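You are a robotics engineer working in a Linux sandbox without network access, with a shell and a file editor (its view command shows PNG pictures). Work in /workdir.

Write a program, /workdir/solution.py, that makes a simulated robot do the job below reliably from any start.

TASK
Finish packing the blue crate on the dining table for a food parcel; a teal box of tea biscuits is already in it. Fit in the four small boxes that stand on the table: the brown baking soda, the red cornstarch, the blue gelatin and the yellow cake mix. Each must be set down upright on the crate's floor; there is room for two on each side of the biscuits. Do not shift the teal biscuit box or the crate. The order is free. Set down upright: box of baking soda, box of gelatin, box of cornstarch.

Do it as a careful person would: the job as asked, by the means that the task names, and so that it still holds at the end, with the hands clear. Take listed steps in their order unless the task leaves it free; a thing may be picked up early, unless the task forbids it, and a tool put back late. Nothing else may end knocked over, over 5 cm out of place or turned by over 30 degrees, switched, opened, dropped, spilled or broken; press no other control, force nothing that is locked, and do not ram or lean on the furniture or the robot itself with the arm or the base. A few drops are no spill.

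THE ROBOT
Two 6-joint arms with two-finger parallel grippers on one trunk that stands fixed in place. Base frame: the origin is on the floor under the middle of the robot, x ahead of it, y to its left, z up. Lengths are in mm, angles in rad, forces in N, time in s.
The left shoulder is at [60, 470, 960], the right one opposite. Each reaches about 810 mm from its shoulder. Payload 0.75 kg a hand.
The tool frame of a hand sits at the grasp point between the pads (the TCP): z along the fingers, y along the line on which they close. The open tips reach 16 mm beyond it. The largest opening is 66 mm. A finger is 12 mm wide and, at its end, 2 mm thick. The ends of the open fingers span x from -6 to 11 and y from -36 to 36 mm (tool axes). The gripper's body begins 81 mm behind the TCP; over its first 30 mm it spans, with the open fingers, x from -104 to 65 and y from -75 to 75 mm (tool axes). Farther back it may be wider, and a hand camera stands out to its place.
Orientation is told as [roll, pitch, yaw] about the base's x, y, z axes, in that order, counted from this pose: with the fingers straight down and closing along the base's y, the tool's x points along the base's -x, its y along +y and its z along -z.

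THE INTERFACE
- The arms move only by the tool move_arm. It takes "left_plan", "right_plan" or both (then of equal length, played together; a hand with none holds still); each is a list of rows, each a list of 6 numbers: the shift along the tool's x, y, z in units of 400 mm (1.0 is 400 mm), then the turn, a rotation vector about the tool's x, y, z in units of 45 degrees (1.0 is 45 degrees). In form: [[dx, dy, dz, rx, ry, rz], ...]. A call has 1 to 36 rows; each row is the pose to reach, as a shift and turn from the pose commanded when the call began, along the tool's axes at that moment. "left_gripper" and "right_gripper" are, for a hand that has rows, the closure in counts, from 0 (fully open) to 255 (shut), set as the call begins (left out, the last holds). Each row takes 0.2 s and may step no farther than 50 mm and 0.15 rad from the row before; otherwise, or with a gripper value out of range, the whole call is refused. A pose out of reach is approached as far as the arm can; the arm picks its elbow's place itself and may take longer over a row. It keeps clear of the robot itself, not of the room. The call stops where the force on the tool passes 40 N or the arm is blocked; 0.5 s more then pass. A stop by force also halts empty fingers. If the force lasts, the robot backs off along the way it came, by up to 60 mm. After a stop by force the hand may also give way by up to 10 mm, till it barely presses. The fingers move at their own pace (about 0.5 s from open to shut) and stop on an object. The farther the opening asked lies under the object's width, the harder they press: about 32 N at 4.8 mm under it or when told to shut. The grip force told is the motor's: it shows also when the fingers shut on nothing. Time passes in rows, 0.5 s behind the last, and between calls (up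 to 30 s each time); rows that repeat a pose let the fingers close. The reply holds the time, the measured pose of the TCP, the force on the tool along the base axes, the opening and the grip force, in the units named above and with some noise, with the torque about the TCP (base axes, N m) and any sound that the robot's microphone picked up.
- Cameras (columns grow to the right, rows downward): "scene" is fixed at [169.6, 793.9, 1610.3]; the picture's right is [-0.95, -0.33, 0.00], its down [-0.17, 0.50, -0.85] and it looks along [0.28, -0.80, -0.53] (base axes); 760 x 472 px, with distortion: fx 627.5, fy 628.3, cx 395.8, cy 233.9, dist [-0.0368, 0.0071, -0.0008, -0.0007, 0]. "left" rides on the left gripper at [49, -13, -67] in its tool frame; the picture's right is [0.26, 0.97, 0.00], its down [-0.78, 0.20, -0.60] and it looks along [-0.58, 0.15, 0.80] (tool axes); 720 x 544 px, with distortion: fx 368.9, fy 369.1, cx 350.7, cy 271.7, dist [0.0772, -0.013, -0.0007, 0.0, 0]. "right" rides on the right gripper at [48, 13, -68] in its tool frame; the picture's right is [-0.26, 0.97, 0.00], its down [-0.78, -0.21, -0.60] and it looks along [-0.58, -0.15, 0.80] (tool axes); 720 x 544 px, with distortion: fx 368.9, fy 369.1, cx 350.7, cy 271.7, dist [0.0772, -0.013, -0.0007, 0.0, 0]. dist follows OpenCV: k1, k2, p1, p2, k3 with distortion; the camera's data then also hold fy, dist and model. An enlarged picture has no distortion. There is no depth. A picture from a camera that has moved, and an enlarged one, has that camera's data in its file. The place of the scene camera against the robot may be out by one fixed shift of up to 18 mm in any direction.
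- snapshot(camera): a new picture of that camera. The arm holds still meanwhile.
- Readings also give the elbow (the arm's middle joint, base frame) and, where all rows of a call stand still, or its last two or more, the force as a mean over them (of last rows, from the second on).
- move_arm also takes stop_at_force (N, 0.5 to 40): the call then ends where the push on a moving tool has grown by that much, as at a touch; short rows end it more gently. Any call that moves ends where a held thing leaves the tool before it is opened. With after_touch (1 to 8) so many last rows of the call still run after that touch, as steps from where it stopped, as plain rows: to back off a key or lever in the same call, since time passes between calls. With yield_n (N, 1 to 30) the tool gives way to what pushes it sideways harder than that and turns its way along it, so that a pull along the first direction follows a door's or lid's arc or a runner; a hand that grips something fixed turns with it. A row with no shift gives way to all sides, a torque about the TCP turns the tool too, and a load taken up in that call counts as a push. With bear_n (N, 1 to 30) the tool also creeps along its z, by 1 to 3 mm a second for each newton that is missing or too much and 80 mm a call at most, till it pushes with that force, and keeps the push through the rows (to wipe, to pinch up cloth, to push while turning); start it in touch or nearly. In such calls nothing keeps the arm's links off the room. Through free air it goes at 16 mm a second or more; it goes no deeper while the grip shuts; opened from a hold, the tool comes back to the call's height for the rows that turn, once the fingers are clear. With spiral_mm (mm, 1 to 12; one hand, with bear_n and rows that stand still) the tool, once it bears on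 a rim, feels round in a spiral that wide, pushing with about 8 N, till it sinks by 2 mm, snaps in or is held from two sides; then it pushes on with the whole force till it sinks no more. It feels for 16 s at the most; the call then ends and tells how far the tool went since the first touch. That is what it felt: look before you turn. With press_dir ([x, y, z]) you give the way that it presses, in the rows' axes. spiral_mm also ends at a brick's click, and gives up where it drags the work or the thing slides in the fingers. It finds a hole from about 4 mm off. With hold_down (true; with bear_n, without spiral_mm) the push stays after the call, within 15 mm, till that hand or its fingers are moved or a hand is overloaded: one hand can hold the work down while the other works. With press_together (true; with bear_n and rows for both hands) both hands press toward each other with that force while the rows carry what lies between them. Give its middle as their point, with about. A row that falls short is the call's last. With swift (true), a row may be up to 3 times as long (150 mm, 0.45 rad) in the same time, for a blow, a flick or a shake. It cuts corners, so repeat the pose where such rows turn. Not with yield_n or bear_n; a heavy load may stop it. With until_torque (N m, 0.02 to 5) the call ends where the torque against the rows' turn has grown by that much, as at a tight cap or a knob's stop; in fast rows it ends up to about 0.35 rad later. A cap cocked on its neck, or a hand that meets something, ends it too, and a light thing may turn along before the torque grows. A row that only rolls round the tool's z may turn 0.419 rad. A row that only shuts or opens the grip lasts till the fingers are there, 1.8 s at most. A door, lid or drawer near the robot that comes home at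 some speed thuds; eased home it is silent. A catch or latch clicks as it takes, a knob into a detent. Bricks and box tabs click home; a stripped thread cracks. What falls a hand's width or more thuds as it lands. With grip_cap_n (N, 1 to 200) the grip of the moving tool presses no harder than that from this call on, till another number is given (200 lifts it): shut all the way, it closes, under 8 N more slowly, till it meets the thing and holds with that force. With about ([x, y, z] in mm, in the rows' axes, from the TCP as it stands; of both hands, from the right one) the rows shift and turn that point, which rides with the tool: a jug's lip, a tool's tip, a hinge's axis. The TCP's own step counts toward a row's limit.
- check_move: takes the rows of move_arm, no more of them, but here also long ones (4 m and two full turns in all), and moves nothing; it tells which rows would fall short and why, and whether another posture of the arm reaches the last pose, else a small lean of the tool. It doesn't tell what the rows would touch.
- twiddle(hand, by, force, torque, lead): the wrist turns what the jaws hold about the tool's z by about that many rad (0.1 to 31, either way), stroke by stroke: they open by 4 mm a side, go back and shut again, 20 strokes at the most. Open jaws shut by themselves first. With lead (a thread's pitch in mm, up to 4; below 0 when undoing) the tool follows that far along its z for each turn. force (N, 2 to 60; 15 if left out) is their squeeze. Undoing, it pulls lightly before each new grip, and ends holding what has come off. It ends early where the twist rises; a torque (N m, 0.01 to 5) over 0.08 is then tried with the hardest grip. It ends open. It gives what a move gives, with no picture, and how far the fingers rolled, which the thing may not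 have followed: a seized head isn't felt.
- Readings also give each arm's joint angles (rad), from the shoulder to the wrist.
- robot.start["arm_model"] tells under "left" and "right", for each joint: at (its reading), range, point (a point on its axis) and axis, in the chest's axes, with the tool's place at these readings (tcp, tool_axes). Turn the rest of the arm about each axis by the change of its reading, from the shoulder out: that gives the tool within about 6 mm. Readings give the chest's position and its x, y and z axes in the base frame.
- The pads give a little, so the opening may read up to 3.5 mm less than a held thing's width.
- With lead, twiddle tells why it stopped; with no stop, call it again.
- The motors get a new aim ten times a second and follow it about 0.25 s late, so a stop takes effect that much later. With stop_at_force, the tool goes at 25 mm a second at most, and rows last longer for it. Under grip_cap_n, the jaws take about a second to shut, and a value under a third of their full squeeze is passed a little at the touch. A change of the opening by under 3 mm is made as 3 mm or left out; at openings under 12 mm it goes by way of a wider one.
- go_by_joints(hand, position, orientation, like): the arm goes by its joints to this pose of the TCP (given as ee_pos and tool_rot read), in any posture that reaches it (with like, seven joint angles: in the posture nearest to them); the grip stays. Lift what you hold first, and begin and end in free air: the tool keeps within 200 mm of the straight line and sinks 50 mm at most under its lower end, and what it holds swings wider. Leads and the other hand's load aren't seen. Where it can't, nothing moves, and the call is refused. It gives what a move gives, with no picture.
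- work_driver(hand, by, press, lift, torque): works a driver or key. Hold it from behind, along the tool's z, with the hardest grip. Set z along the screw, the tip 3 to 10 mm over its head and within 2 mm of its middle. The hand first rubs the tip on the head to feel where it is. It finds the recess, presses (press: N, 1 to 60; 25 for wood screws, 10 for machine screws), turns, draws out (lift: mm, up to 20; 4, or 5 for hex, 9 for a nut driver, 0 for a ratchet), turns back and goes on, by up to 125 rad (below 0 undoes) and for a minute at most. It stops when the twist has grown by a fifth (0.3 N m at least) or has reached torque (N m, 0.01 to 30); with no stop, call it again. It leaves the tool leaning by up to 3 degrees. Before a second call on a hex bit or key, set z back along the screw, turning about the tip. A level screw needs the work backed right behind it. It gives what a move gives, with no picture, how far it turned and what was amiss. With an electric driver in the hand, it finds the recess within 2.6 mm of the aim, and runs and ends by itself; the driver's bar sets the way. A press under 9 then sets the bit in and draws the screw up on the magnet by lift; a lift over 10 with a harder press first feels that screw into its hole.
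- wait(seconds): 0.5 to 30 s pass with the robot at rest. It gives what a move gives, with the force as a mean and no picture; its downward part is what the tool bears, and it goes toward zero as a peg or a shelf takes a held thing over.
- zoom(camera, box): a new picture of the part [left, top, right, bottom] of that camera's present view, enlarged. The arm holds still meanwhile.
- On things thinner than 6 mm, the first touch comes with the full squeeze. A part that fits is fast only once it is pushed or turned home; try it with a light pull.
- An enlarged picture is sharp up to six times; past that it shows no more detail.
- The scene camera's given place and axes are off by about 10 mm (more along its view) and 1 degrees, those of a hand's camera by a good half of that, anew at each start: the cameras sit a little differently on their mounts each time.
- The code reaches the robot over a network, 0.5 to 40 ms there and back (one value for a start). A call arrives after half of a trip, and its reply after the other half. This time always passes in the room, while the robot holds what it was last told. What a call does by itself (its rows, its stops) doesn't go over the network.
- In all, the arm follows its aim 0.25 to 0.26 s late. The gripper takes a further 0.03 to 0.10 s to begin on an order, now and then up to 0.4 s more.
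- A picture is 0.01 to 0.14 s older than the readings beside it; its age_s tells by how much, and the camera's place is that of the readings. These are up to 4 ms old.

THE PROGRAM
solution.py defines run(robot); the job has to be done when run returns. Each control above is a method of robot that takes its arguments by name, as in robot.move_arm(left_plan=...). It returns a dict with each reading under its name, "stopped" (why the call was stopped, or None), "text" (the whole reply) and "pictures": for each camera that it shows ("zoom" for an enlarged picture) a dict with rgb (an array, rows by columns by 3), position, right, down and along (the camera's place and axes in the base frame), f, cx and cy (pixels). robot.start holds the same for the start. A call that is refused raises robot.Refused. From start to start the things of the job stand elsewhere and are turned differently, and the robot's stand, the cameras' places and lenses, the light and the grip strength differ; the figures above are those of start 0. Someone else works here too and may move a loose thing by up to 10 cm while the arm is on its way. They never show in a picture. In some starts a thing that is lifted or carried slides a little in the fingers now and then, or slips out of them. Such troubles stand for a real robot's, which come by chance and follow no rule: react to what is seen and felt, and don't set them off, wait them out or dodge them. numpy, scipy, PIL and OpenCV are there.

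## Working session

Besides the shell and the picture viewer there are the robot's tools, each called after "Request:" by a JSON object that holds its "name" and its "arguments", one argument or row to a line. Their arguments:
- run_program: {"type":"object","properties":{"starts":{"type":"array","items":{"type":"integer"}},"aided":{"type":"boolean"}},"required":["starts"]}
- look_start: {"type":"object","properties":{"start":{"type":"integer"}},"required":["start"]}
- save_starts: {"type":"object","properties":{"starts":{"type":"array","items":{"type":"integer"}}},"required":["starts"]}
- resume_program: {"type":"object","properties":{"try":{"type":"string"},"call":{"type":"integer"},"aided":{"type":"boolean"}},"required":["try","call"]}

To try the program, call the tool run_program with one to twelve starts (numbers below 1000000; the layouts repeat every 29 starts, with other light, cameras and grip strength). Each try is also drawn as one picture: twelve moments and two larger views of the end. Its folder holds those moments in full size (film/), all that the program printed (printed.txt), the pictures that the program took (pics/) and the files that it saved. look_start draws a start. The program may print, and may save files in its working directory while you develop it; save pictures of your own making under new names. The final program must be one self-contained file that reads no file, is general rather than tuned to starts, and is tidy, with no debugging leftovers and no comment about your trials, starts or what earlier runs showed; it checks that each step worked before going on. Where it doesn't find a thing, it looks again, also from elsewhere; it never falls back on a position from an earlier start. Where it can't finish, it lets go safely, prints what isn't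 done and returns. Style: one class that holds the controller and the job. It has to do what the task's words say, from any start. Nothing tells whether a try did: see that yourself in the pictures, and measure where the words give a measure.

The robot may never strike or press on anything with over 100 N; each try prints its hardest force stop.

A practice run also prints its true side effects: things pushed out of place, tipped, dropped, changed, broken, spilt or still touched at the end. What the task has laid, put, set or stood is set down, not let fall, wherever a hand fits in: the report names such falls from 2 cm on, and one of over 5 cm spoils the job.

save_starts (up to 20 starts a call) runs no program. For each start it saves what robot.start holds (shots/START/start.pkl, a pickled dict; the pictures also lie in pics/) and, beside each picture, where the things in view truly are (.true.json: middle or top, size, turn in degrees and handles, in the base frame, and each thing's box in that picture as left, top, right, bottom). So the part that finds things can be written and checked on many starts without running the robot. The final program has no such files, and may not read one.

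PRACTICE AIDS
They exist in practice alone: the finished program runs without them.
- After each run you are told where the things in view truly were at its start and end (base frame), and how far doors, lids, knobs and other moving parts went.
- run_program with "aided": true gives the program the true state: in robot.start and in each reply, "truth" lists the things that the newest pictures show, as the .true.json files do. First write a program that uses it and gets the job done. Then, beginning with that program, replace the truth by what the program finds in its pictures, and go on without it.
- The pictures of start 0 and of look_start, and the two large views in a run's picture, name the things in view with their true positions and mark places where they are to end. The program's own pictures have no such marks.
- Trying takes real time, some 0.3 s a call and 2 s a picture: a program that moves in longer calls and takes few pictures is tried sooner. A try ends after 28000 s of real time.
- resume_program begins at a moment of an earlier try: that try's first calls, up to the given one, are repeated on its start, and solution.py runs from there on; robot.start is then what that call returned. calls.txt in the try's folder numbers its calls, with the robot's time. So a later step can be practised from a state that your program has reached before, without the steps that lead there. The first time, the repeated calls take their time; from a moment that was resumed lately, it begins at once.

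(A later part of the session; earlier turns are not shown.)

View /tmp/m3.png

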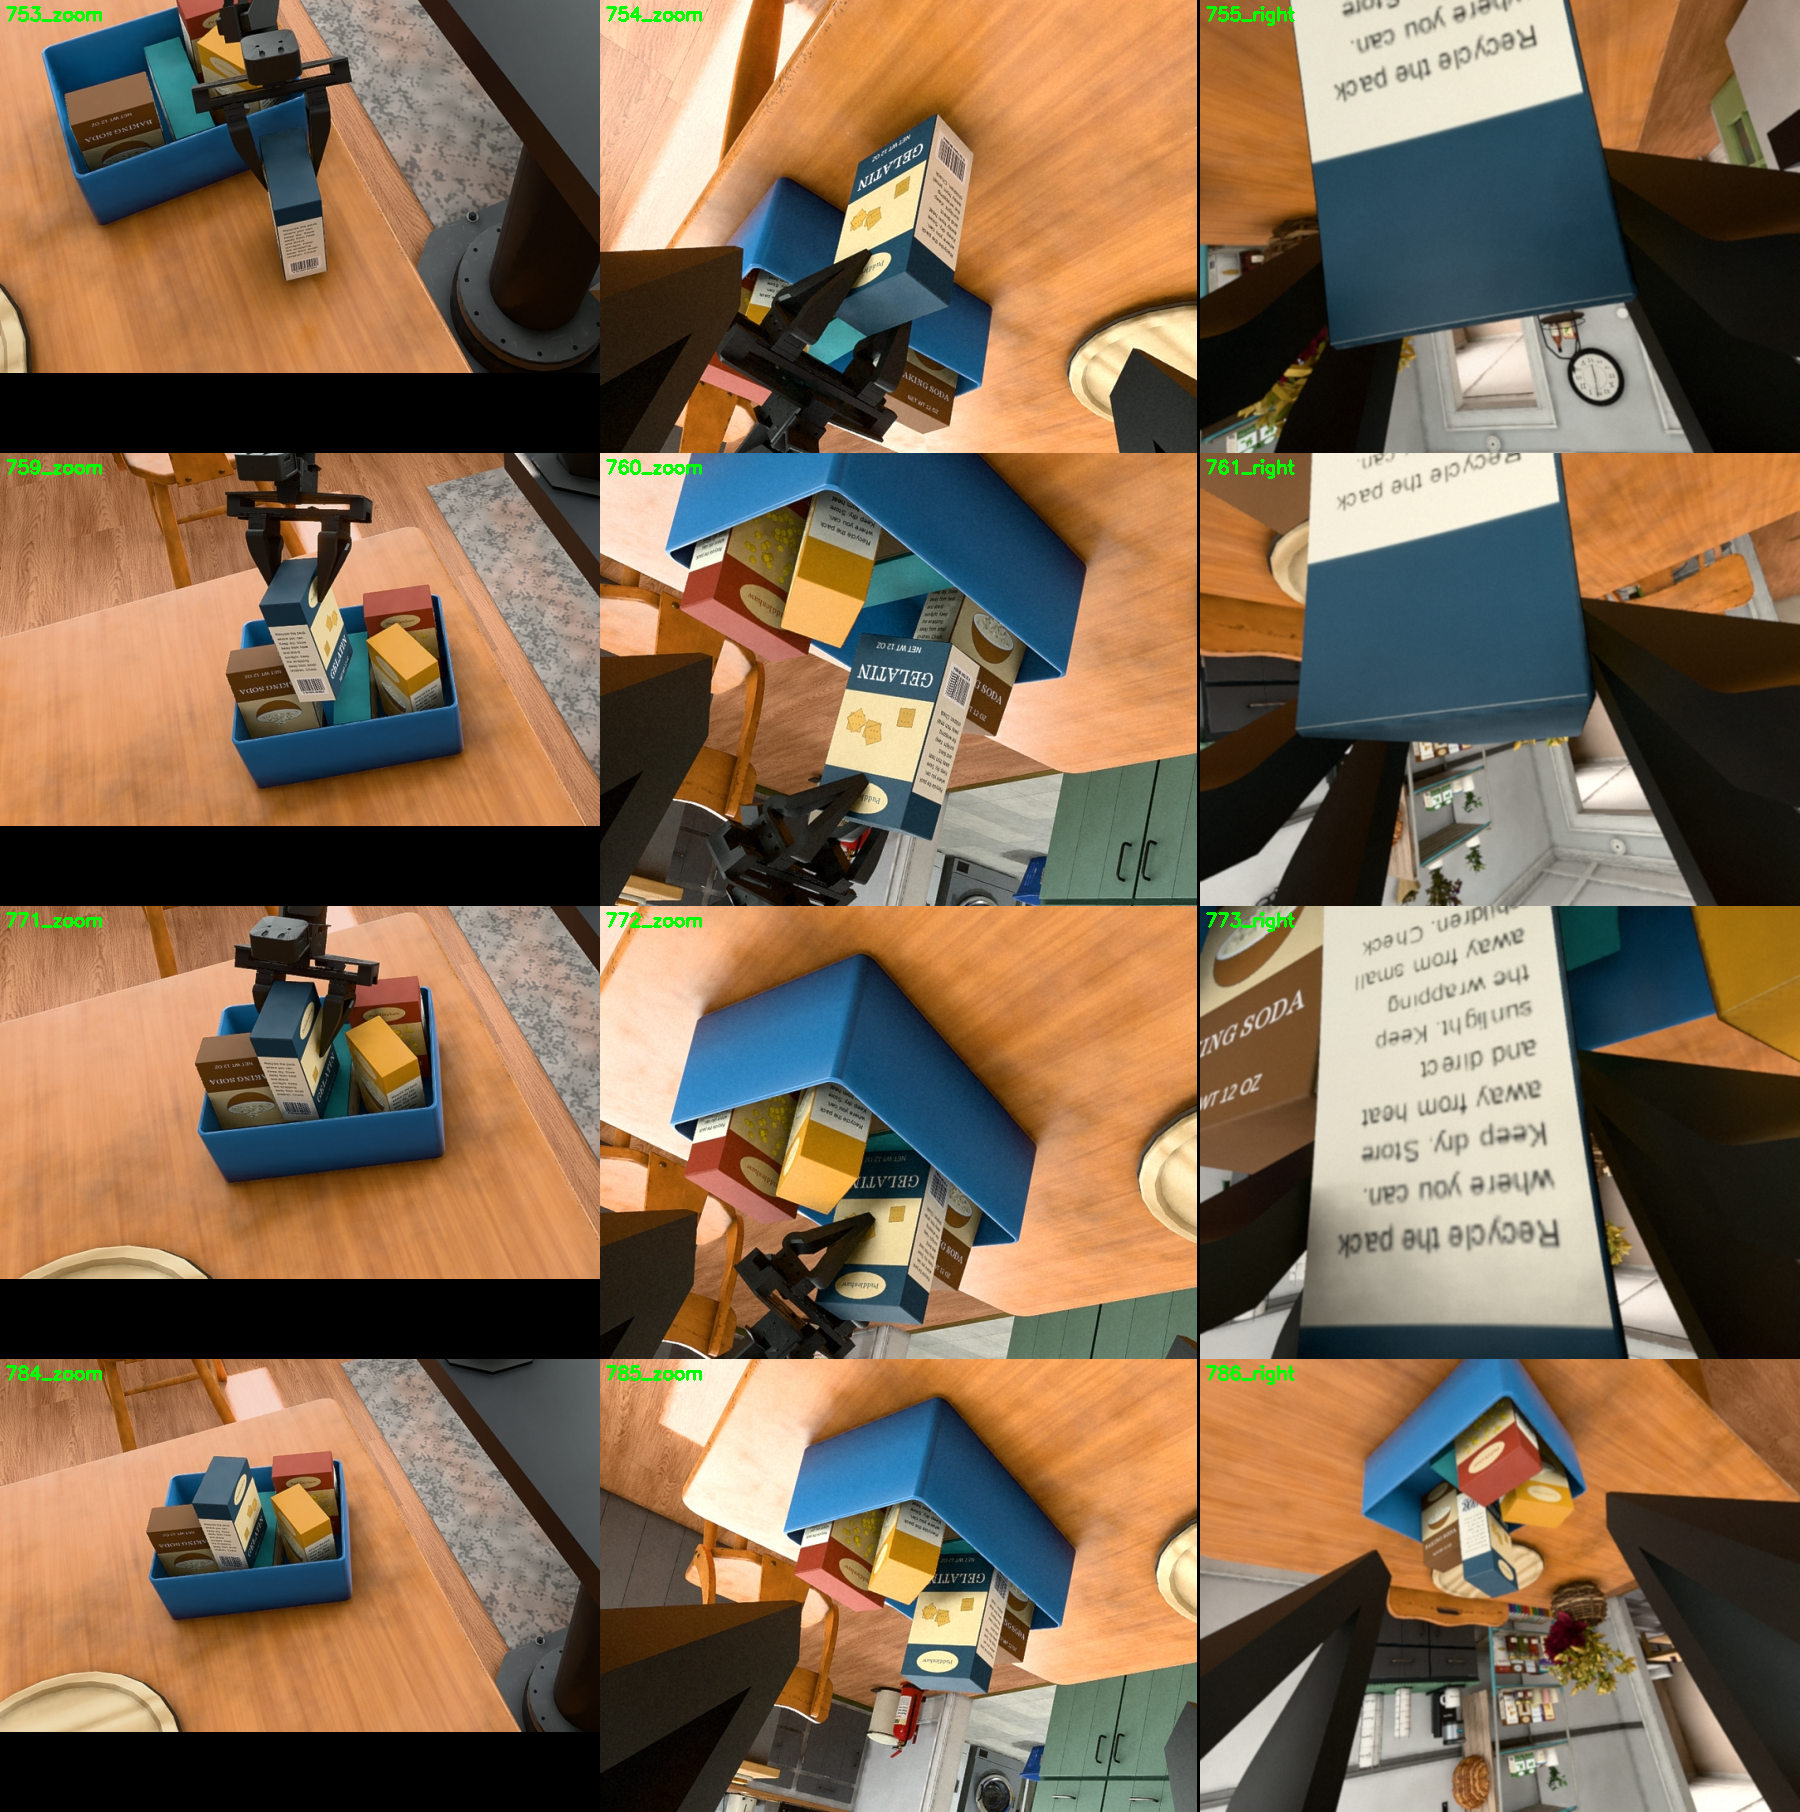

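```bash
cd /workdir && ls runs/*/log.txt | wc -l; echo "--- GONE"; grep -H "GONE" runs/01[3-9]*/log.txt runs/02*/log.txt | cut -c1-170 | head -50; echo "--- moved"; grep -H "where it was" runs/*/printed.txt | cut -d: -f1 | uniq -c; echo "--- REJECT"; grep -H "REJECT" runs/01[3-9]*/log.txt runs/02*/log.txt | cut -c1-190 | head -60; cat dev/fakemove.py dev/fakestop.py
```

```text
73
--- GONE
runs/015_start79/log.txt: 87    follow gelatin l:0.06/52 at [650.8 193.1 820.8] yaw 105 tilt 0.0 ERR [ 79.5 -28.7   0. ] 9.6 GONE
runs/015_start79/log.txt: 93    follow gelatin s:0.01/72 l:0.10/53 at [650.7 193.1 820.8] yaw 105 tilt 0.0 ERR [ 79.5 -28.7   0. ] 9.6 GONE
runs/015_start79/log.txt:103    follow gelatin s:0.11/128 l:0.04/141 r:0.11/178 at [650.8 193.2 820.8] yaw 105 tilt 0.0 ERR [ 79.4 -28.6   0.1] 9.6 GONE
runs/015_start79/log.txt:148    follow baking soda s:0.30/93 l:0.78/25 r:0.19/126 at [576.1 -36.9 825. ] yaw -0 tilt 0.0 ERR [0.  0.5 0.1] -0.2 GONE
runs/015_start79/log.txt:148    follow cornstarch s:0.06/47 r:0.11/49 at [ 577.2 -135.9  825.1] yaw -1 tilt 0.1 ERR [ 0.1 -0.4  0.2] -0.7 GONE
runs/015_start79/log.txt:148    follow gelatin r:0.02/113 at [ 426.3 -124.2  825. ] yaw -60 tilt 0.0 ERR [-0.8  1.2  0.2] -0.4 GONE
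runs/015_start79/log.txt:154    follow crate s:0.32/120 l:0.24/153 r:0.40/155 at [502.1 -87.5 800.9] yaw -0 tilt 0.0 ERR [-27.9  12.5  -4.1] -0.4 GONE
runs/015_start80/log.txt:140    follow crate s:0.06/75 l:0.14/90 at [ 503.4 -187.5  802.6] yaw -0 tilt 0.2 ERR [ 23.4 -37.5  -2.4] -0.3 GONE
runs/015_start81/log.txt:129    follow gelatin s:0.19/83 at [771.8 145.3 821.8] yaw 128 tilt 0.0 ERR [ 91.  -41.8  -0.3] 19.3 GONE
runs/015_start81/log.txt:139    follow gelatin s:0.06/115 at [771.8 145.2 821.7] yaw 128 tilt 0.0 ERR [ 91.1 -41.9  -0.3] 19.3 GONE
runs/015_start81/log.txt:152    follow gelatin s:0.05/156 l:0.08/176 r:0.06/119 at [771.8 145.3 821.8] yaw 128 tilt 0.0 ERR [ 91.  -41.8  -0.3] 19.3 GONE
runs/015_start81/log.txt:198    follow crate s:0.41/93 r:0.32/73 at [624.6 -40.8 802.4] yaw -0 tilt 0.2 ERR [44.6  9.2 -2.6] -0.0 GONE
runs/015_start82/log.txt: 75    follow gelatin s:0.25/146 l:0.13/122 r:0.16/177 at [594.9  90.7 822.9] yaw -174 tilt 0.1 ERR [-7.  20.9 -0.2] 5.8 GONE
runs/015_start82/log.txt:124    follow crate s:0.07/104 l:0.16/91 r:0.38/48 at [ 510.  -174.8  803.5] yaw -0 tilt 0.2 ERR [-20.  -24.8  -1.5] -0.1 GONE
runs/015_start82/log.txt:205    follow cake mix s:0.38/59 r:0.21/55 at [466.5 179.4 823.3] yaw 172 tilt 0.0 ERR [-14.5 -13.4  -0.2] -4.3 GONE
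runs/015_start82/log.txt:226    follow cake mix s:0.44/186 l:0.07/56 r:0.41/47 at [466.4 179.4 823.3] yaw 172 tilt 0.0 ERR [-14.6 -13.4  -0.2] -4.3 GONE
runs/015_start83/log.txt:124    follow crate s:0.07/61 l:0.03/58 at [ 571.6 -135.5  803.5] yaw 0 tilt 0.0 ERR [ -8.4 -35.5  -1.5] 0.3 GONE
runs/015_start83/log.txt:175    follow baking soda s:0.09/186 l:0.21/181 r:0.24/60 at [ 602.3 -499.3  823.2] yaw 69 tilt 0.0 ERR [-52.2 -75.1   0.1] -0.2 GONE
runs/015_start84/log.txt: 41    follow cake mix s:0.17/78 at [412.6 163.7 823.5] yaw 1 tilt 0.0 ERR [-36.5  29.3  -0.1] -5.4 GONE
runs/015_start84/log.txt: 50    follow cake mix s:0.11/59 at [412.6 163.7 823.5] yaw 1 tilt 0.0 ERR [-36.5  29.2  -0.1] -5.4 GONE
runs/015_start84/log.txt: 63    follow cake mix s:0.22/115 l:0.20/73 r:0.10/70 at [412.8 163.7 823.3] yaw 1 tilt 0.0 ERR [-36.5  29.2  -0.1] -5.3 GONE
runs/015_start84/log.txt:169    follow cornstarch s:0.33/88 r:0.23/117 at [ 487.7 -101.4  827.9] yaw -1 tilt 0.0 ERR [-1.2  0.2  0. ] -1.1 GONE
runs/015_start84/log.txt:169    follow gelatin s:0.07/148 r:0.10/158 at [484.9 -14.6 827.8] yaw -61 tilt 0.0 ERR [ 1.  -0.1 -0.1] -0.9 GONE
runs/015_start84/log.txt:175    follow crate s:0.44/159 l:0.24/139 r:0.45/147 at [560.9 -52.6 803.9] yaw -1 tilt 0.1 ERR [30.9 -2.6 -1.1] -0.9 GONE
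runs/015_start85/log.txt: 85    follow cornstarch s:0.18/68 l:0.07/31 at [ 486.1 -331.3  823.3] yaw -22 tilt 0.1 ERR [-41.7 -29.1  -0.2] -23.0 GONE
runs/015_start85/log.txt: 93    follow cornstarch s:0.14/100 l:0.13/18 at [ 486.  -331.3  823.3] yaw -22 tilt 0.1 ERR [-41.6 -29.2  -0.2] -23.0 GONE
runs/015_start85/log.txt:103    follow cornstarch s:0.13/142 l:0.08/49 r:0.03/63 at [ 486.1 -331.4  823.2] yaw -22 tilt 0.1 ERR [-41.7 -29.2  -0.2] -23.0 GONE
runs/015_start85/log.txt:129    follow crate s:0.08/129 l:0.07/76 r:0.18/23 at [624.7 -58.7 803.2] yaw -0 tilt 0.1 ERR [44.7 41.3 -1.8] -0.1 GONE
runs/015_start86/log.txt: 22    follow cornstarch s:0.49/94 l:0.26/140 at [ 441.1 -335.6  824. ] yaw -13 tilt 0.1 ERR [-12.1  33.6  -0.1] -13.1 GONE
runs/015_start86/log.txt:124    follow crate s:0.25/51 l:0.10/67 at [ 450.1 -197.4  804.2] yaw -0 tilt 0.1 ERR [-79.9 -47.4  -0.8] -0.1 GONE
--- moved
      3 runs/015_start79/printed.txt
      4 runs/015_start80/printed.txt
      3 runs/015_start81/printed.txt
      3 runs/015_start82/printed.txt
      4 runs/015_start83/printed.txt
      3 runs/015_start84/printed.txt
      3 runs/015_start85/printed.txt
      4 runs/015_start86/printed.txt
     11 runs/020_start115/printed.txt
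--- REJECT
runs/014_start67/log.txt: 88    REJECT gelatin merit -3 s:0.55/168 l:0.52/186 r:0.83/117 [604.9  68.4 825.1]
runs/014_start67/log.txt:146    REJECT gelatin merit 1 s:0.49/149 l:0.48/186 r:0.83/131 [605.2  68.2 825.1]
runs/015_start79/log.txt: 21    REJECT cornstarch merit -28 s:0.12/163 l:0.15/150 r:0.15/31 [ 512.5 -358.9  821.1]
runs/015_start79/log.txt:171    REJECT crate merit 14 s:0.58/130 l:0.59/151 l:0.57/150 l:0.54/168 r:0.80/112 r:0.70/126 r:0.70/158 [ 532.8 -100.1  801.1]
runs/015_start79/log.txt:184    REJECT crate merit 8 r:0.70/158 s:0.58/131 l:0.55/150 l:0.66/150 l:0.53/168 r:0.71/147 r:0.67/120 [ 533.5 -101.   801.1]
runs/015_start79/log.txt:198    REJECT crate merit 11 s:0.58/129 l:0.57/150 l:0.56/152 l:0.55/168 r:0.71/127 r:0.79/111 r:0.71/156 [ 533.3 -100.1  801.1]
runs/015_start79/log.txt:215    REJECT crate merit 13 s:0.58/131 l:0.58/149 l:0.57/150 l:0.55/168 r:0.79/112 r:0.70/127 r:0.71/156 [ 533.3 -100.3  801.1]
runs/015_start79/log.txt:228    REJECT crate merit 13 s:0.59/133 l:0.56/150 l:0.66/151 l:0.54/168 r:0.71/149 r:0.68/120 r:0.70/158 [ 533.2 -100.2  801.1]
runs/015_start79/log.txt:242    REJECT crate merit 10 l:0.58/150 l:0.56/151 l:0.54/168 r:0.71/127 r:0.79/110 r:0.71/156 s:0.58/131 [ 533.6 -100.7  801.2]
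runs/015_start79/log.txt:260    REJECT crate merit 20 s:0.58/130 l:0.63/150 l:0.58/149 l:0.54/168 r:0.79/112 r:0.70/126 r:0.70/158 [ 533.7 -100.3  801.2]
runs/015_start79/log.txt:273    REJECT crate merit 9 s:0.59/131 l:0.55/150 l:0.65/139 l:0.54/168 r:0.71/148 r:0.68/119 r:0.70/158 [ 533.1 -100.4  801.1]
runs/015_start79/log.txt:287    REJECT crate merit 11 s:0.58/129 l:0.58/150 l:0.55/152 l:0.55/168 r:0.71/127 r:0.80/111 r:0.71/155 [ 533.9 -100.7  801.2]
runs/015_start79/log.txt:304    REJECT crate merit 17 s:0.58/131 l:0.61/150 l:0.57/150 l:0.55/168 r:0.80/112 r:0.70/125 r:0.70/156 [ 533.7 -100.6  801.2]
runs/015_start79/log.txt:317    REJECT crate merit 11 s:0.58/130 l:0.55/150 l:0.67/151 l:0.54/168 r:0.71/149 r:0.67/120 r:0.70/158 [ 534.  -101.3  801.1]
runs/015_start79/log.txt:331    REJECT crate merit 7 r:0.71/157 s:0.59/132 l:0.57/150 l:0.54/152 l:0.54/168 r:0.70/127 r:0.80/111 [ 533.8 -100.9  801.2]
runs/015_start79/log.txt:348    REJECT crate merit 14 r:0.71/156 s:0.58/131 l:0.59/149 l:0.58/149 l:0.54/168 r:0.80/112 r:0.70/127 [ 533.9 -101.1  801.2]
runs/015_start79/log.txt:361    REJECT crate merit 11 s:0.58/129 l:0.54/150 l:0.66/149 l:0.55/168 r:0.71/149 r:0.68/120 r:0.70/157 [ 533.7 -100.7  801.2]
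runs/015_start79/log.txt:375    REJECT crate merit 11 s:0.58/129 l:0.58/150 l:0.57/152 l:0.54/168 r:0.71/127 r:0.79/110 r:0.71/156 [ 533.7 -101.1  801.2]
runs/015_start79/log.txt:392    REJECT crate merit 15 s:0.58/130 l:0.60/151 l:0.58/150 l:0.54/168 r:0.80/112 r:0.70/125 r:0.70/158 [ 533.9 -100.9  801.2]
runs/015_start79/log.txt:405    REJECT crate merit 12 s:0.58/130 l:0.56/150 l:0.66/149 l:0.55/168 r:0.71/149 r:0.67/120 r:0.70/158 [ 533.6 -100.5  801.2]
runs/015_start79/log.txt:419    REJECT crate merit 8 r:0.70/156 s:0.58/131 l:0.57/150 l:0.55/149 l:0.54/168 r:0.71/127 r:0.80/112 [ 533.8 -101.1  801.2]
runs/015_start79/log.txt:436    REJECT crate merit 12 s:0.58/129 l:0.58/149 l:0.58/150 l:0.54/168 r:0.79/110 r:0.70/125 r:0.70/156 [ 533.7 -100.9  801.2]
runs/015_start79/log.txt:449    REJECT crate merit 11 s:0.58/130 l:0.56/150 l:0.66/149 l:0.54/168 r:0.71/149 r:0.67/120 r:0.70/156 [ 533.5 -100.7  801.2]
runs/015_start80/log.txt: 21    REJECT baking soda merit -27 s:0.12/148 l:0.33/150 r:0.25/37 [ 626.4 -403.3  822.3]
runs/015_start80/log.txt: 79    REJECT cornstarch merit -25 s:0.14/146 l:0.14/115 r:0.00/56 [ 418.8 -330.6  822.4]
runs/015_start80/log.txt: 84    REJECT cornstarch merit -8 l:0.51/98 [ 431.9 -516.2  822.5]
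runs/015_start80/log.txt:204    REJECT gelatin merit -29 s:0.15/186 l:0.18/32 r:0.10/146 [500.8 111.6 822.3]
runs/015_start81/log.txt: 18    REJECT cake mix merit -80 s:0.32/186 l:0.25/102 l:0.15/175 l:0.10/142 r:0.31/128 r:0.13/109 r:0.39/154 [886.9   6.3 821.7]
runs/015_start81/log.txt: 21    REJECT cake mix merit -35 s:0.20/142 l:0.19/134 r:0.25/158 [876.9  86.3 821.6]
runs/015_start81/log.txt: 36    REJECT cake mix merit -110 s:0.20/142 l:0.20/133 r:0.25/158 l:0.27/100 l:0.07/186 l:0.23/75 r:0.30/174 r:0.21/111 r:0.24/173 s:0.29/128 [876.9  86.3 821.6]
runs/015_start81/log.txt: 54    REJECT cornstarch merit -29 s:0.18/178 l:0.26/138 r:0.03/42 [ 570.1 -270.7  821.9]
runs/015_start81/log.txt:256    REJECT gelatin merit -29 s:0.06/165 l:0.08/29 r:0.07/166 [607.8 211.6 822.2]
runs/015_start82/log.txt: 22    REJECT baking soda merit -25 s:0.10/171 l:0.34/94 r:0.27/44 [ 678.2 -353.4  822.8]
runs/015_start83/log.txt: 23    REJECT cake mix merit -30 s:0.11/176 l:0.27/28 r:0.11/172 [519.2 166.5 822.8]
runs/015_start83/log.txt: 67    REJECT cake mix merit -32 s:0.20/186 l:0.12/170 r:0.29/46 [543.9  62.2 823.4]
runs/015_start84/log.txt:117    REJECT cake mix merit -25 s:0.18/149 l:0.26/33 r:0.25/127 [465.8 197.2 823.6]
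runs/015_start85/log.txt: 23    REJECT cake mix merit -32 s:0.11/186 l:0.44/31 r:0.19/186 [380.7 156.1 822.7]
runs/015_start85/log.txt:201    REJECT cornstarch merit -31 s:0.15/184 l:0.15/161 r:0.00/37 [ 566.8 -378.9  823. ]
runs/015_start86/log.txt: 69    REJECT baking soda merit -24 s:0.46/142 l:0.30/134 r:0.39/29 [ 576.3 -458.3  824. ]
runs/015_start86/log.txt:142    REJECT crate merit 22 r:0.76/111 r:0.72/149 s:0.63/138 l:0.51/131 l:0.61/133 l:0.54/152 r:0.77/97 [ 533.2 -149.   804.3]
runs/015_start86/log.txt:202    REJECT gelatin merit -32 s:0.11/186 l:0.04/184 r:0.20/27 [567.1  96.2 824.3]

class Logged(Logged):
    """Makes the program believe that a thing stands elsewhere, as if someone had moved it since."""
    count=0
    def choose(s,held=None):
        if not held:
            s.count+=1
            if s.count==1: s.r2=np.random.default_rng(int(abs(s.robot.start['left_ee_pos'][0]*1000+s.robot.start['pictures']['scene']['f']*100)))
            rng=s.r2
            if s.count in (1,3,5,7):
                loose=[n for n in BOXES if n in s.anchor and not s.packed(n)]
                first=Packer.choose(s)
                n='crate' if s.count==5 else first.name if first and rng.random()<.7 else rng.choice(loose)
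                group=[n] if n!='crate' else ['crate','biscuits']+[m for m in BOXES if s.packed(m)]
                for _ in range(300):
                    a,r=rng.uniform(0,7),rng.uniform(15,100); d=r*np.array([np.cos(a),np.sin(a),0]); P=shifted(s.where(n),d)
                    if n=='crate': ok=all(block_distance(carry(s.where(m),SOLE+30*EZ),P,CRATE).min()>10 for m in loose)
                    else:
                        pts=carry(P,SOLE+30*EZ); ok=min(block_distance(pts,*b).min() for b in s.blocks([n]))>15 and block_distance(pts,s.where('crate'),CRATE).min()>0
                    if ok:
                        for m in group: s.anchor[m]=shifted(s.anchor[m],d)
                        if n!='crate': s.anchor[n]=pose(turn(2,rng.uniform(-.4,.4))@s.anchor[n][:3,:3],s.anchor[n][:3,3])
                        s.log('FAKE MOVE',n,d); break
        return super().choose(held)

class Logged(Logged):
    """Cuts a carry short and then finds no way on, so that the box has to be set down from there."""
    count=0; block=False
    def choose(s,held=None):
        if held and s.block: s.block=False; s.log('FAKE no way'); return None
        p=super().choose(held)
        if not held: s.block=False
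        if held and p and p.packs:
            s.count+=1
            if s.count==1: s.r2=np.random.default_rng(int(abs(s.robot.start['left_ee_pos'][0]*1000+s.robot.start['pictures']['scene']['f']*100)))
            if s.count in (1,4):
                k=s.r2.uniform(.45,.95); p.path=p.path[:int(len(p.path)*k)]; s.block=True; s.log('FAKE CUT %.2f'%k)
        return p
```

```bash
cd /workdir && grep -n "gelatin\|CHOOSE\|SETBACK" runs/014_start67/log.txt | cut -c1-200 | sed -n 1,60p; for r in 013_start50 014_start69 019_start91; do echo == $r; grep -n -B8 -A14 "SETBACK.*slipped" runs/$r/log.txt | cut -c1-210; done
```

```text
11: 14    adopt gelatin merit 71 s:0.55/162 l:0.60/138 l:0.73/186 l:0.57/186 r:0.84/71 r:0.81/148 r:0.83/152 at [605.8  69.3 824.4] yaw -1 tilt 0.0 ERR [ 1.1  0.5 -0.1] -0.7
13: 14 CHOOSE  cornstarch right lean 0 from [ 426.8 -382.3  824.4] -3 to [ 460.1 -200.9  828.6] -0 PACKS cost 13.7 3.5s
30: 28 CHOOSE held cornstarch right lean 0 from [ 427.6 -381.9  847.8] -3 to [ 459.8 -200.9  828.5] -0 PACKS cost 11.7 1.5s
34: 33    follow gelatin r:0.90/16 at [605.3  69.4 824.7] yaw -1 tilt 0.0 ERR [1.3 0.3 0. ] -0.6
46: 42    follow gelatin s:0.82/27 at [605.3  69.6 824.8] yaw -1 tilt 0.0 ERR [1.3 0.5 0. ] -0.6
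63: 55    follow gelatin s:0.57/168 l:0.50/186 r:0.83/134 at [605.2  69.6 824.9] yaw -1 tilt 0.0 ERR [1.3 0.2 0. ] -0.6
65: 55 CHOOSE  cake mix left lean 30 from [432.4 113.8 825. ] 133 to [461.8  41.4 824.9] -90 TABLE cost 11.1 2.0s
71: 60    follow gelatin s:0.60/176 l:0.51/95 r:0.89/164 at [605.2  69.9 824.8] yaw -1 tilt 0.0 ERR [1.4 0.5 0. ] -0.5
81: 67    follow gelatin l:0.61/60 r:0.88/164 at [605.5  70.  825.1] yaw -1 tilt 0.1 ERR [1.6 0.8 0.1] -0.5
87: 72    follow gelatin s:0.57/176 l:0.46/12 r:0.88/164 at [605.5  70.  825.1] yaw -0 tilt 0.1 ERR [1.6 0.7 0. ] -0.5
91: 72 CHOOSE held cake mix left lean 30 from [434.7 116.9 848.8] -47 to [461.9  41.3 825.1] -90 TABLE cost 9.1 1.1s
95: 77    follow gelatin s:0.53/176 l:0.94/12 r:0.88/163 at [605.5  70.  825. ] yaw -0 tilt 0.1 ERR [ 1.6  0.7 -0. ] -0.5
110: 88    follow gelatin s:0.57/168 l:0.52/186 r:0.81/119 at [605.6  69.9 825. ] yaw -0 tilt 0.1 ERR [ 1.6  0.6 -0. ] -0.5
112: 88    REJECT gelatin merit -3 s:0.55/168 l:0.52/186 r:0.83/117 [604.9  68.4 825.1]
119:103    adopt gelatin merit 59 s:0.55/168 l:0.52/186 r:0.83/118 l:0.58/133 l:0.73/154 l:0.53/186 r:0.73/88 r:0.82/149 r:0.81/117 s:0.64/130 at [605.7  69.5 825. ] yaw -0 tilt 0.0 ERR [1.8 0.2 0. ] 
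120:103 CHOOSE  cake mix right lean 55 from [462.7  42.1 825. ] -89 to [ 608.3 -100.9  829.1] -0 PACKS cost 9.1 2.1s
125:108    follow gelatin s:0.58/176 l:0.55/186 r:0.87/38 at [605.3  69.  825.1] yaw -0 tilt 0.0 ERR [ 1.5 -0.2  0. ] -0.3
143:121 CHOOSE held cake mix right lean 55 from [462.1  40.4 846.9] 91 to [ 608.3 -114.1  829.1] 60 PACKS cost 2.9 0.5s
173:146    REJECT gelatin merit 1 s:0.49/149 l:0.48/186 r:0.83/131 [605.2  68.2 825.1]
180:161    adopt gelatin merit 58 s:0.49/149 l:0.48/186 r:0.83/131 l:0.66/143 l:0.58/159 l:0.51/186 r:0.82/111 r:0.80/141 r:0.81/123 s:0.63/130 at [605.9  68.7 825.1] yaw -1 tilt 0.1 ERR [ 2.1 -0.4  0
181:161 CHOOSE  baking soda right lean 30 from [ 685.  -364.6  824.8] 18 to [ 607.9 -211.1  829.2] -0 PACKS cost 8.1 1.3s
187:166    follow gelatin l:0.89/40 at [605.6  68.9 825.1] yaw -1 tilt 0.1 ERR [ 2.  -0.5 -0. ] -0.5
195:171    follow gelatin l:0.89/41 at [605.5  68.8 825. ] yaw -1 tilt 0.1 ERR [ 2.  -0.7 -0.1] -0.5
201:176    follow gelatin l:0.87/24 at [605.4  68.8 825. ] yaw -1 tilt 0.1 ERR [ 2.1 -0.7 -0.1] -0.5
205:176 CHOOSE held baking soda right lean 30 from [ 684.  -363.5  846.9] 18 to [ 607.6 -210.8  829.3] -0 PACKS cost 6.1 0.7s
209:181    follow gelatin l:0.88/49 at [605.4  68.8 825. ] yaw -1 tilt 0.1 ERR [ 2.1 -0.7 -0.1] -0.5
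218:187    follow gelatin s:0.82/25 l:0.86/80 at [605.3  69.  825. ] yaw -1 tilt 0.1 ERR [ 2.1 -0.5 -0.1] -0.5
233:198    follow gelatin s:0.49/168 l:0.59/186 r:0.82/130 at [605.3  68.9 825. ] yaw -1 tilt 0.1 ERR [ 2.2 -0.5 -0.1] -0.5
235:198 CHOOSE  gelatin left lean 55 from [605.3  68.9 825. ] -1 to [ 459.3 -113.3  829. ] -60 PACKS cost 3.8 1.2s
241:204    adopt gelatin merit 40 s:0.52/166 l:0.87/40 r:0.89/162 at [605.9  70.1 825.2] yaw -1 tilt 0.0 ERR [ 2.8  0.7 -0. ] -0.9
250:210    adopt gelatin merit 23 l:0.90/28 r:0.74/121 at [604.5  70.4 825.3] yaw -1 tilt 0.0 ERR [1.4 1.  0. ] -0.6
255:215    adopt gelatin merit 26 s:0.49/140 l:0.90/20 r:0.85/137 at [605.   74.2 845.9] yaw -0 tilt 0.6 ERR [ 2.8  1.8 -0.4] -0.2
259:215   hold gelatin pads [-0.6 -0.1 38.6] lean 55.1 y axis [ 0.4 57.3  0.2]
260:215 CHOOSE held gelatin left lean 55 from [605.   74.2 845.9] -0 to [461.2  41.4 825.3] -90 TABLE cost 2.8 0.2s
264:221    adopt gelatin merit 37 s:0.92/13 l:0.61/20 r:0.85/143 at [453.4  48.1 853.8] yaw -91 tilt 0.3 ERR [ 2.2  3.7 -2.5] -0.0
268:221   hold gelatin pads [ 2.5 -0.4 39.8] lean 54.7 y axis [-0.1 57.3  0.5]
271:224 LET GO gelatin at [462.1  42.1 826.8] yaw -90 tilt 0.3 ERR [ 1.9  3.6 -1.6] -0.8 TRUE [457.0, 39.0, 828.0] -89.0 0
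280:232    adopt gelatin merit 76 s:0.88/106 l:0.87/162 r:0.80/39 at [462.1  38.9 825.3] yaw -89 tilt 0.0 ERR [ 0.9  1.5 -0. ] -0.2
282:232 CHOOSE  gelatin right lean 45 from [462.2  38.9 825.3] -89 to [ 459.3 -100.2  829.2] -0 PACKS cost 2.7 0.9s
288:237    adopt gelatin merit 87 s:0.89/106 l:0.87/184 r:0.92/39 at [462.5  38.  825.3] yaw -89 tilt 0.0 ERR [ 1.4  0.6 -0.1] -0.3
296:242    adopt gelatin merit 53 l:0.87/183 r:0.91/26 at [462.6  38.1 825.2] yaw -89 tilt 0.0 ERR [ 1.6  0.8 -0.2] -0.3
301:247    adopt gelatin merit 70 s:0.89/102 l:0.83/171 r:0.89/24 at [462.7  38.1 845.5] yaw 91 tilt 0.1 ERR [ 1.6 -0.2 -0.8] -0.4
305:247   hold gelatin pads [-1.7 -0.1 39.5] lean 44.6 y axis [ 0.4 57.3 -0. ]
306:247 CHOOSE held gelatin right lean 45 from [462.6  38.1 845.4] 91 to [ 459.3 -100.3  829.1] -0 PACKS cost 0.6 0.1s
310:253    adopt gelatin merit 58 s:0.87/106 l:0.79/153 r:0.86/24 at [ 453.5 -104.3  950. ] yaw -1 tilt 1.0 ERR [1.4 0.4 0.7] -0.7
314:253   hold gelatin pads [-1.4 -0.3 39.3] lean 44.8 y axis [ 0.6 57.3 -0.2]
323:263    adopt gelatin merit 20 s:0.65/88 l:0.76/75 r:0.89/24 at [ 459.4 -101.1  843.5] yaw -0 tilt 0.3 ERR [1.3 0.6 0.3] -0.5
327:263   hold gelatin pads [-1.5 -0.3 39.6] lean 44.9 y axis [ 0.8 57.3 -0.5]
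330:266 LET GO gelatin at [ 460.6 -102.1  829.3] yaw 0 tilt 0.7 ERR [1.5 0.7 0. ] 0.2 TRUE [456.0, -102.0, 829.0] -180.0 1
338:274    adopt gelatin merit 76 s:0.90/96 l:0.89/113 r:0.79/119 at [ 459.7 -102.5  829.3] yaw -0 tilt 0.0 ERR [0.7 1.2 0. ] -0.1
== 013_start50
42- 44   hold cornstarch pads [-1.3 -0.1 39.7] lean 53.7 y axis [-0.5 57.3  0.7]
43- 44 CHOOSE held cornstarch right lean 54 from [ 478.1 -306.3  843.1] 45 to [606.9 -64.3 825.5] 60 PACKS cost 10.0 1.3s
44- 45  drive left 7 to [ 355.7  339.  1131.5] miss [ 1.2  0.8 -1.9] max 1.9 q [ -4.3 -25.7 111.9 -35.2  68.5  57.6] bias [-1.2  0.4 -0.4  1.  -0.5 -1. ] F [9.2 1.3 4.2] w 66.0 S 624
45-   !! 46 move_arm stopped in row 18 (right hand): the held thing left the tool; the commanded []
46- 46 TROUBLE the right arm was stopped in row 18 (right hand): the held thing left the tool; the commanded pose is now the measured one
47- 46  drive right 50 to [597.3 -75.3 990.7] miss [-110.5 -205.9  -18.6] max 217.7 q [  10.6    3.7  121.4   80.6   32.5 -101.3] bias [-0.1 -0.3  0.3  1.1  1.  -0.2] F [-2.2  1.9  1.5] w 26.4 S 869
48- 46 SETBACK the right arm was stopped in row 18 (right hand): the held thing left the tool; the commanded pose is now the measured one
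49- 46 TROUBLE the cornstarch slipped out of the fingers
50: 46 SETBACK the cornstarch slipped out of the fingers
51- 47 LET GO cornstarch at [ 491.2 -273.1  922.9] yaw 48 tilt 2.8 ERR [  6.9   2.  101.4] -0.5 TRUE [482.0, -274.0, 825.0] 49.0 0
52- 48  fingers right 55.0 55.5
53- 49  fingers right 66.0 65.4
54- 50  drive left 4 to [ 345.6  332.  1128.6] miss [-1.8 -1.1  2.6] max 2.6 q [ -5.  -24.5 109.9 -36.   74.4  63.8] bias [ 0.1  0.4  0.1 -0.  -0.   0.2] F [-9.2  0.8 -8.9] w 66.0 S 615
55- 51  drive right 12 to [ 356.7 -348.2 1115.5] miss [-2.2 -1.4  0.7] max 2.2 q [ 10.2 -23.3 107.8  20.4  72.6 -43.5] bias [-0.   0.5 -0.3  0.2  0.2 -0.5] F [ 2.9  0.5 -8.1] w 65.4 S 617
56- 54    follow crate s:0.76/135 l:0.75/153 r:0.74/148 at [ 532.4 -101.2  801.4] yaw -0 tilt 0.0 ERR [ 2.4 -1.2 -3.6] -0.2
57- 54    follow baking soda s:0.85/176 l:0.84/117 r:0.79/160 at [ 601.1 -277.8  821.4] yaw 3 tilt 0.1 ERR [-0.4 -0.6  0. ] -0.3
58- 54    follow gelatin s:0.79/142 l:0.88/128 r:0.72/137 at [574.2 219.7 821.2] yaw 95 tilt 0.0 ERR [ 2.8 -0.2 -0.2] -0.1
59- 54    follow cake mix s:0.87/124 l:0.89/131 r:0.80/75 at [479.8 128.2 821.7] yaw -1 tilt 0.0 ERR [1.3 0.3 0.1] -0.8
60- 54    adopt cornstarch merit 83 s:0.88/182 l:0.87/101 r:0.80/59 at [ 483.7 -274.7  821.6] yaw 49 tilt 0.0 ERR [-0.8  0.4  0. ] 0.0
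61- 54 CHOOSE  cornstarch right lean 64 from [ 483.7 -274.7  821.6] 49 to [607.2 -64.3 825.6] 60 PACKS cost 12.3 1.9s
62- 55  drive left 5 to [ 334.1  323.4 1138.8] miss [-0.6  0.1 -0.2] max 0.6 q [ -0.9 -23.6 110.9 -46.2  79.8  77.2] bias [ 0.1  0.5  0.  -0.1  0.1  0.1] F [-0.3 -2.1  4.1] w 66.0 S 610
63- 56  drive right 16 to [ 477.5 -281.9  948.6] miss [ 2.  -1.5  3.2] max 3.2 q [   9.9    6.5  128.6  109.    36.6 -132.8] bias [ 0.   0.6 -0.   0.2  0.4 -0.4] F [ 1.1 -0.6  7.1] w 65.4 S 859
64- 59    follow crate s:0.84/52 l:0.74/117 r:0.89/45 at [ 532.6 -100.8  801.3] yaw -0 tilt 0.0 ERR [ 2.6 -0.8 -3.7] -0.2
== 014_start69
228-181   hold gelatin pads [ 0.9  0.  42.8] lean 55.2 y axis [ 0.1 57.3 -0.1]
229-181 CHOOSE held gelatin left lean 55 from [609.  132.6 843.5] -72 to [506.5   8.4 827. ] 0 PACKS cost 0.8 0.1s
230-182  drive right 4 to [ 346.6 -335.3 1125.4] miss [ 0.4 -1.2 -1. ] max 1.2 q [  6.3 -23.7 109.1  31.9  74.3 -59.5] bias [-0.8  0.5 -0.3  1.3  0.4 -0.9] F [-8.3 -2.1 -8.6] w 66.0 S 616
231-   !! 183 move_arm stopped in row 9 (left hand): the held thing left the tool; the commanded p []
232-183 TROUBLE the left arm was stopped in row 9 (left hand): the held thing left the tool; the commanded pose is now the measured one
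233-183  drive left 50 to [496.1  13.5 995.2] miss [106.4 116.6 -82. ] max 173.8 q [-19.4  43.   69.4 -63.9  47.2  90.4] bias [-0.  -0.   0.1  0.  -0.   0. ] F [ 0.4 -0.8 -0.2] w 32.9 S 1415
234-183 SETBACK the left arm was stopped in row 9 (left hand): the held thing left the tool; the commanded pose is now the measured one
235-183 TROUBLE the gelatin slipped out of the fingers
236:183 SETBACK the gelatin slipped out of the fingers
237-184 LET GO gelatin at [609.8 130.1 861. ] yaw -72 tilt 1.0 ERR [ 4.   1.5 38.1] -0.9 TRUE [605.0, 130.0, 825.0] -71.0 0
238-185  fingers left 55.0 55.0
239-186  drive left 3 to [607.2 137.9 938.6] miss [-1.   0.1  3.2] max 3.2 q [-19.4  40.7  67.9 -60.8  49.1  85.9] bias [-0.   0.2  0.1 -0.3 -0.3  0.3] F [ -2.5   0.7 -10.3] w 55.0 S 1406
240-187  fingers left 66.0 66.0
241-188  drive left 23 to [ 353.3  337.7 1127.8] miss [-2.5  1.5  2.9] max 2.9 q [ -5.3 -26.  111.  -33.4  70.5  57.5] bias [-0.5  1.  -0.4  0.5 -0.1 -0.4] F [12.1 -4.2  6.1] w 66.0 S 618
242-189  drive right 5 to [ 358.3 -347.3 1121.9] miss [-0.8 -0.9  1.4] max 1.4 q [  8.2 -25.  109.6  24.7  69.5 -46.4] bias [ 0.1  0.3 -0.1  0.   0.2  0.1] F [10.7 -1.3  6.8] w 66.0 S 620
243-192    follow crate s:0.78/131 l:0.50/133 r:0.78/142 at [580.8 -51.3 802.9] yaw 0 tilt 0.0 ERR [ 0.8 -1.3 -2.1] 0.2
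244-192    follow baking soda s:0.87/133 l:0.88/117 r:0.87/103 at [655.7 -13.2 826.6] yaw 60 tilt 0.2 ERR [-0.1  0.1 -0.3] 0.3
245-192    follow cornstarch s:0.91/106 l:0.89/107 r:0.90/116 at [ 656.  -110.2  826.7] yaw 0 tilt 0.1 ERR [ 1.2 -0.8 -0.2] 0.4
246-192    follow cake mix s:0.84/182 l:0.88/115 r:0.83/119 at [509.7 -91.6 826.9] yaw -59 tilt 0.1 ERR [-0.1 -1.3 -0. ] 0.6
247-192    adopt gelatin merit 100 s:0.74/142 l:0.89/186 r:0.88/127 at [605.3 127.8 822.6] yaw 109 tilt 0.0 ERR [-0.5 -0.9 -0.3] 0.5
248-192 CHOOSE  gelatin left lean 72 from [605.3 127.8 822.6] 109 to [506.5   8.3 826.9] 0 PACKS cost 3.0 0.4s
249-193  drive right 6 to [ 351.4 -335.9 1135.2] miss [-1.3  1.   0.7] max 1.3 q [  3.4 -26.1 111.9  38.6  70.6 -62.4] bias [-0.1  0.3 -0.   0.1  0.   0.2] F [10.5  3.1  5.5] w 66.0 S 620
250-194  drive left 22 to [601.8 137.7 962. ] miss [-0.5 -4.3  1.1] max 4.3 q [-18.2  38.6  77.5 -88.2  48.7 109.7] bias [-0.2  0.9 -0.   0.2  0.3 -0.3] F [-13.7   6.8   2.8] w 66.0 S 1375
== 019_start91
289-224    follow cornstarch s:0.88/116 r:0.85/117 at [455.  -49.9 828.1] yaw 0 tilt 0.0 ERR [-0.8 -0.6  0. ] 0.1 
290-224   hold cake mix pads [-0.4 -0.1 39.4] lean 29.8 y axis [-0.2 57.3  0.3]
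291-224 CHOOSE held cake mix left lean 30 from [476.  177.1 845.1] 13 to [456.5  36.9 828.2] -60 PACKS cost 2.6 0.6s
292-225  drive right 5 to [ 338.1 -329.4 1126.2] miss [ 0.8  0.2 -1.3] max 1.3 q [  6.2 -22.9 108.7  34.4  77.5 -66.3] bias [-0.8  0.4 -0.5  1.4  0.9 -0.6] F [-8.1 -2.3 -8.2] w 66.1 S 612
293-   !! 226 move_arm stopped in row 20 (left hand): the held thing left the tool; the commanded  []
294-226 TROUBLE the left arm was stopped in row 20 (left hand): the held thing left the tool
295-226  drive left 50 to [450.2  44.2 995.7] miss [ 19.7 103.9   1.2] max 150.3 q [-46.1  17.7  83.7  23.9  57.6 -52. ] bias [-0.2  0.2  0.5  0.8 -0.1 -0.3] F [ 3.7 -4.8  2.6] w 13.7 S 1112
296-226 TROUBLE the cake mix slipped out of the fingers
297:226 SETBACK the cake mix slipped out of the fingers
298-227 LET GO cake mix at [471.9 145.  945.6] yaw -3 tilt 0.8 ERR [  1.2   3.3 121.5] -1.4 TRUE [470.0, 142.0, 825.0] -2.0 0
299-228  fingers left 55.0 55.5
300-229  fingers left 66.0 66.1
301-231  drive left 19 to [ 350.2  337.4 1122.8] miss [-2.   1.8  4.3] max 4.3 q [ -6.8 -24.3 108.8 -30.1  73.5  56.5] bias [-0.6  0.5  0.   0.6 -0.3 -0.6] F [12.2 -3.2  5.3] w 66.1 S 615
302-232  drive right 5 to [ 349.6 -338.2 1123.3] miss [-0.5  0.   2. ] max 2.0 q [  7.5 -24.3 109.1  29.1  72.8 -55.3] bias [-0.1  0.4 -0.2  0.1  0.4 -0.3] F [12.  -1.   7.4] w 66.1 S 617
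303-235    follow crate s:0.78/159 l:0.49/111 r:0.78/149 at [530.8  -0.3 804.1] yaw -0 tilt 0.1 ERR [ 0.8 -0.3 -0.9] -0.2 
304-235    follow baking soda s:0.85/106 l:0.85/152 r:0.87/119 at [605.4 -49.  828.1] yaw -0 tilt 0.1 ERR [-0.4 -0.7  0. ] -0.2 
305-235    follow cornstarch s:0.87/116 l:0.87/148 r:0.85/117 at [455.  -50.  828.1] yaw 0 tilt 0.0 ERR [-0.8 -0.7  0. ] 0.1 
306-235    follow gelatin s:0.79/99 l:0.79/177 r:0.88/112 at [607.3 148.  823.8] yaw -68 tilt 0.1 ERR [ 0.5  0.3 -0.3] -0.2 
307-235    adopt cake mix merit 93 s:0.89/112 l:0.89/155 r:0.87/86 at [470.3 143.3 824.1] yaw -2 tilt 0.0 ERR [-0.5  1.5 -0. ] -0.3
308-235 CHOOSE  cake mix left lean 64 from [470.3 143.3 824.1] -2 to [456.5  36.9 828.2] -60 PACKS cost 5.0 1.3s
309-236  drive right 6 to [ 335.7 -326.3 1133.1] miss [-0.2 -0.6  0.8] max 0.8 q [  2.8 -23.3 109.4  41.1  79.4 -72.8] bias [ 0.2  0.3  0.  -0.1 -0.   0.2] F [-0.1  2.8  3.4] w 66.1 S 610
310-238  drive left 29 to [460.9 143.7 948.6] miss [-3.3 -4.6  1. ] max 4.6 q [ -55.7   18.9  110.1   90.9   45.3 -120.6] bias [-0.2  0.6 -0.2 -0.2  0.1 -0.1] F [-0.9  0.4  4.3] w 66.1 S 1059
311-241    follow crate s:0.78/127 l:0.86/23 r:0.77/104 at [530.8  -0.3 804.2] yaw -0 tilt 0.1 ERR [ 0.8 -0.3 -0.8] -0.2 
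```

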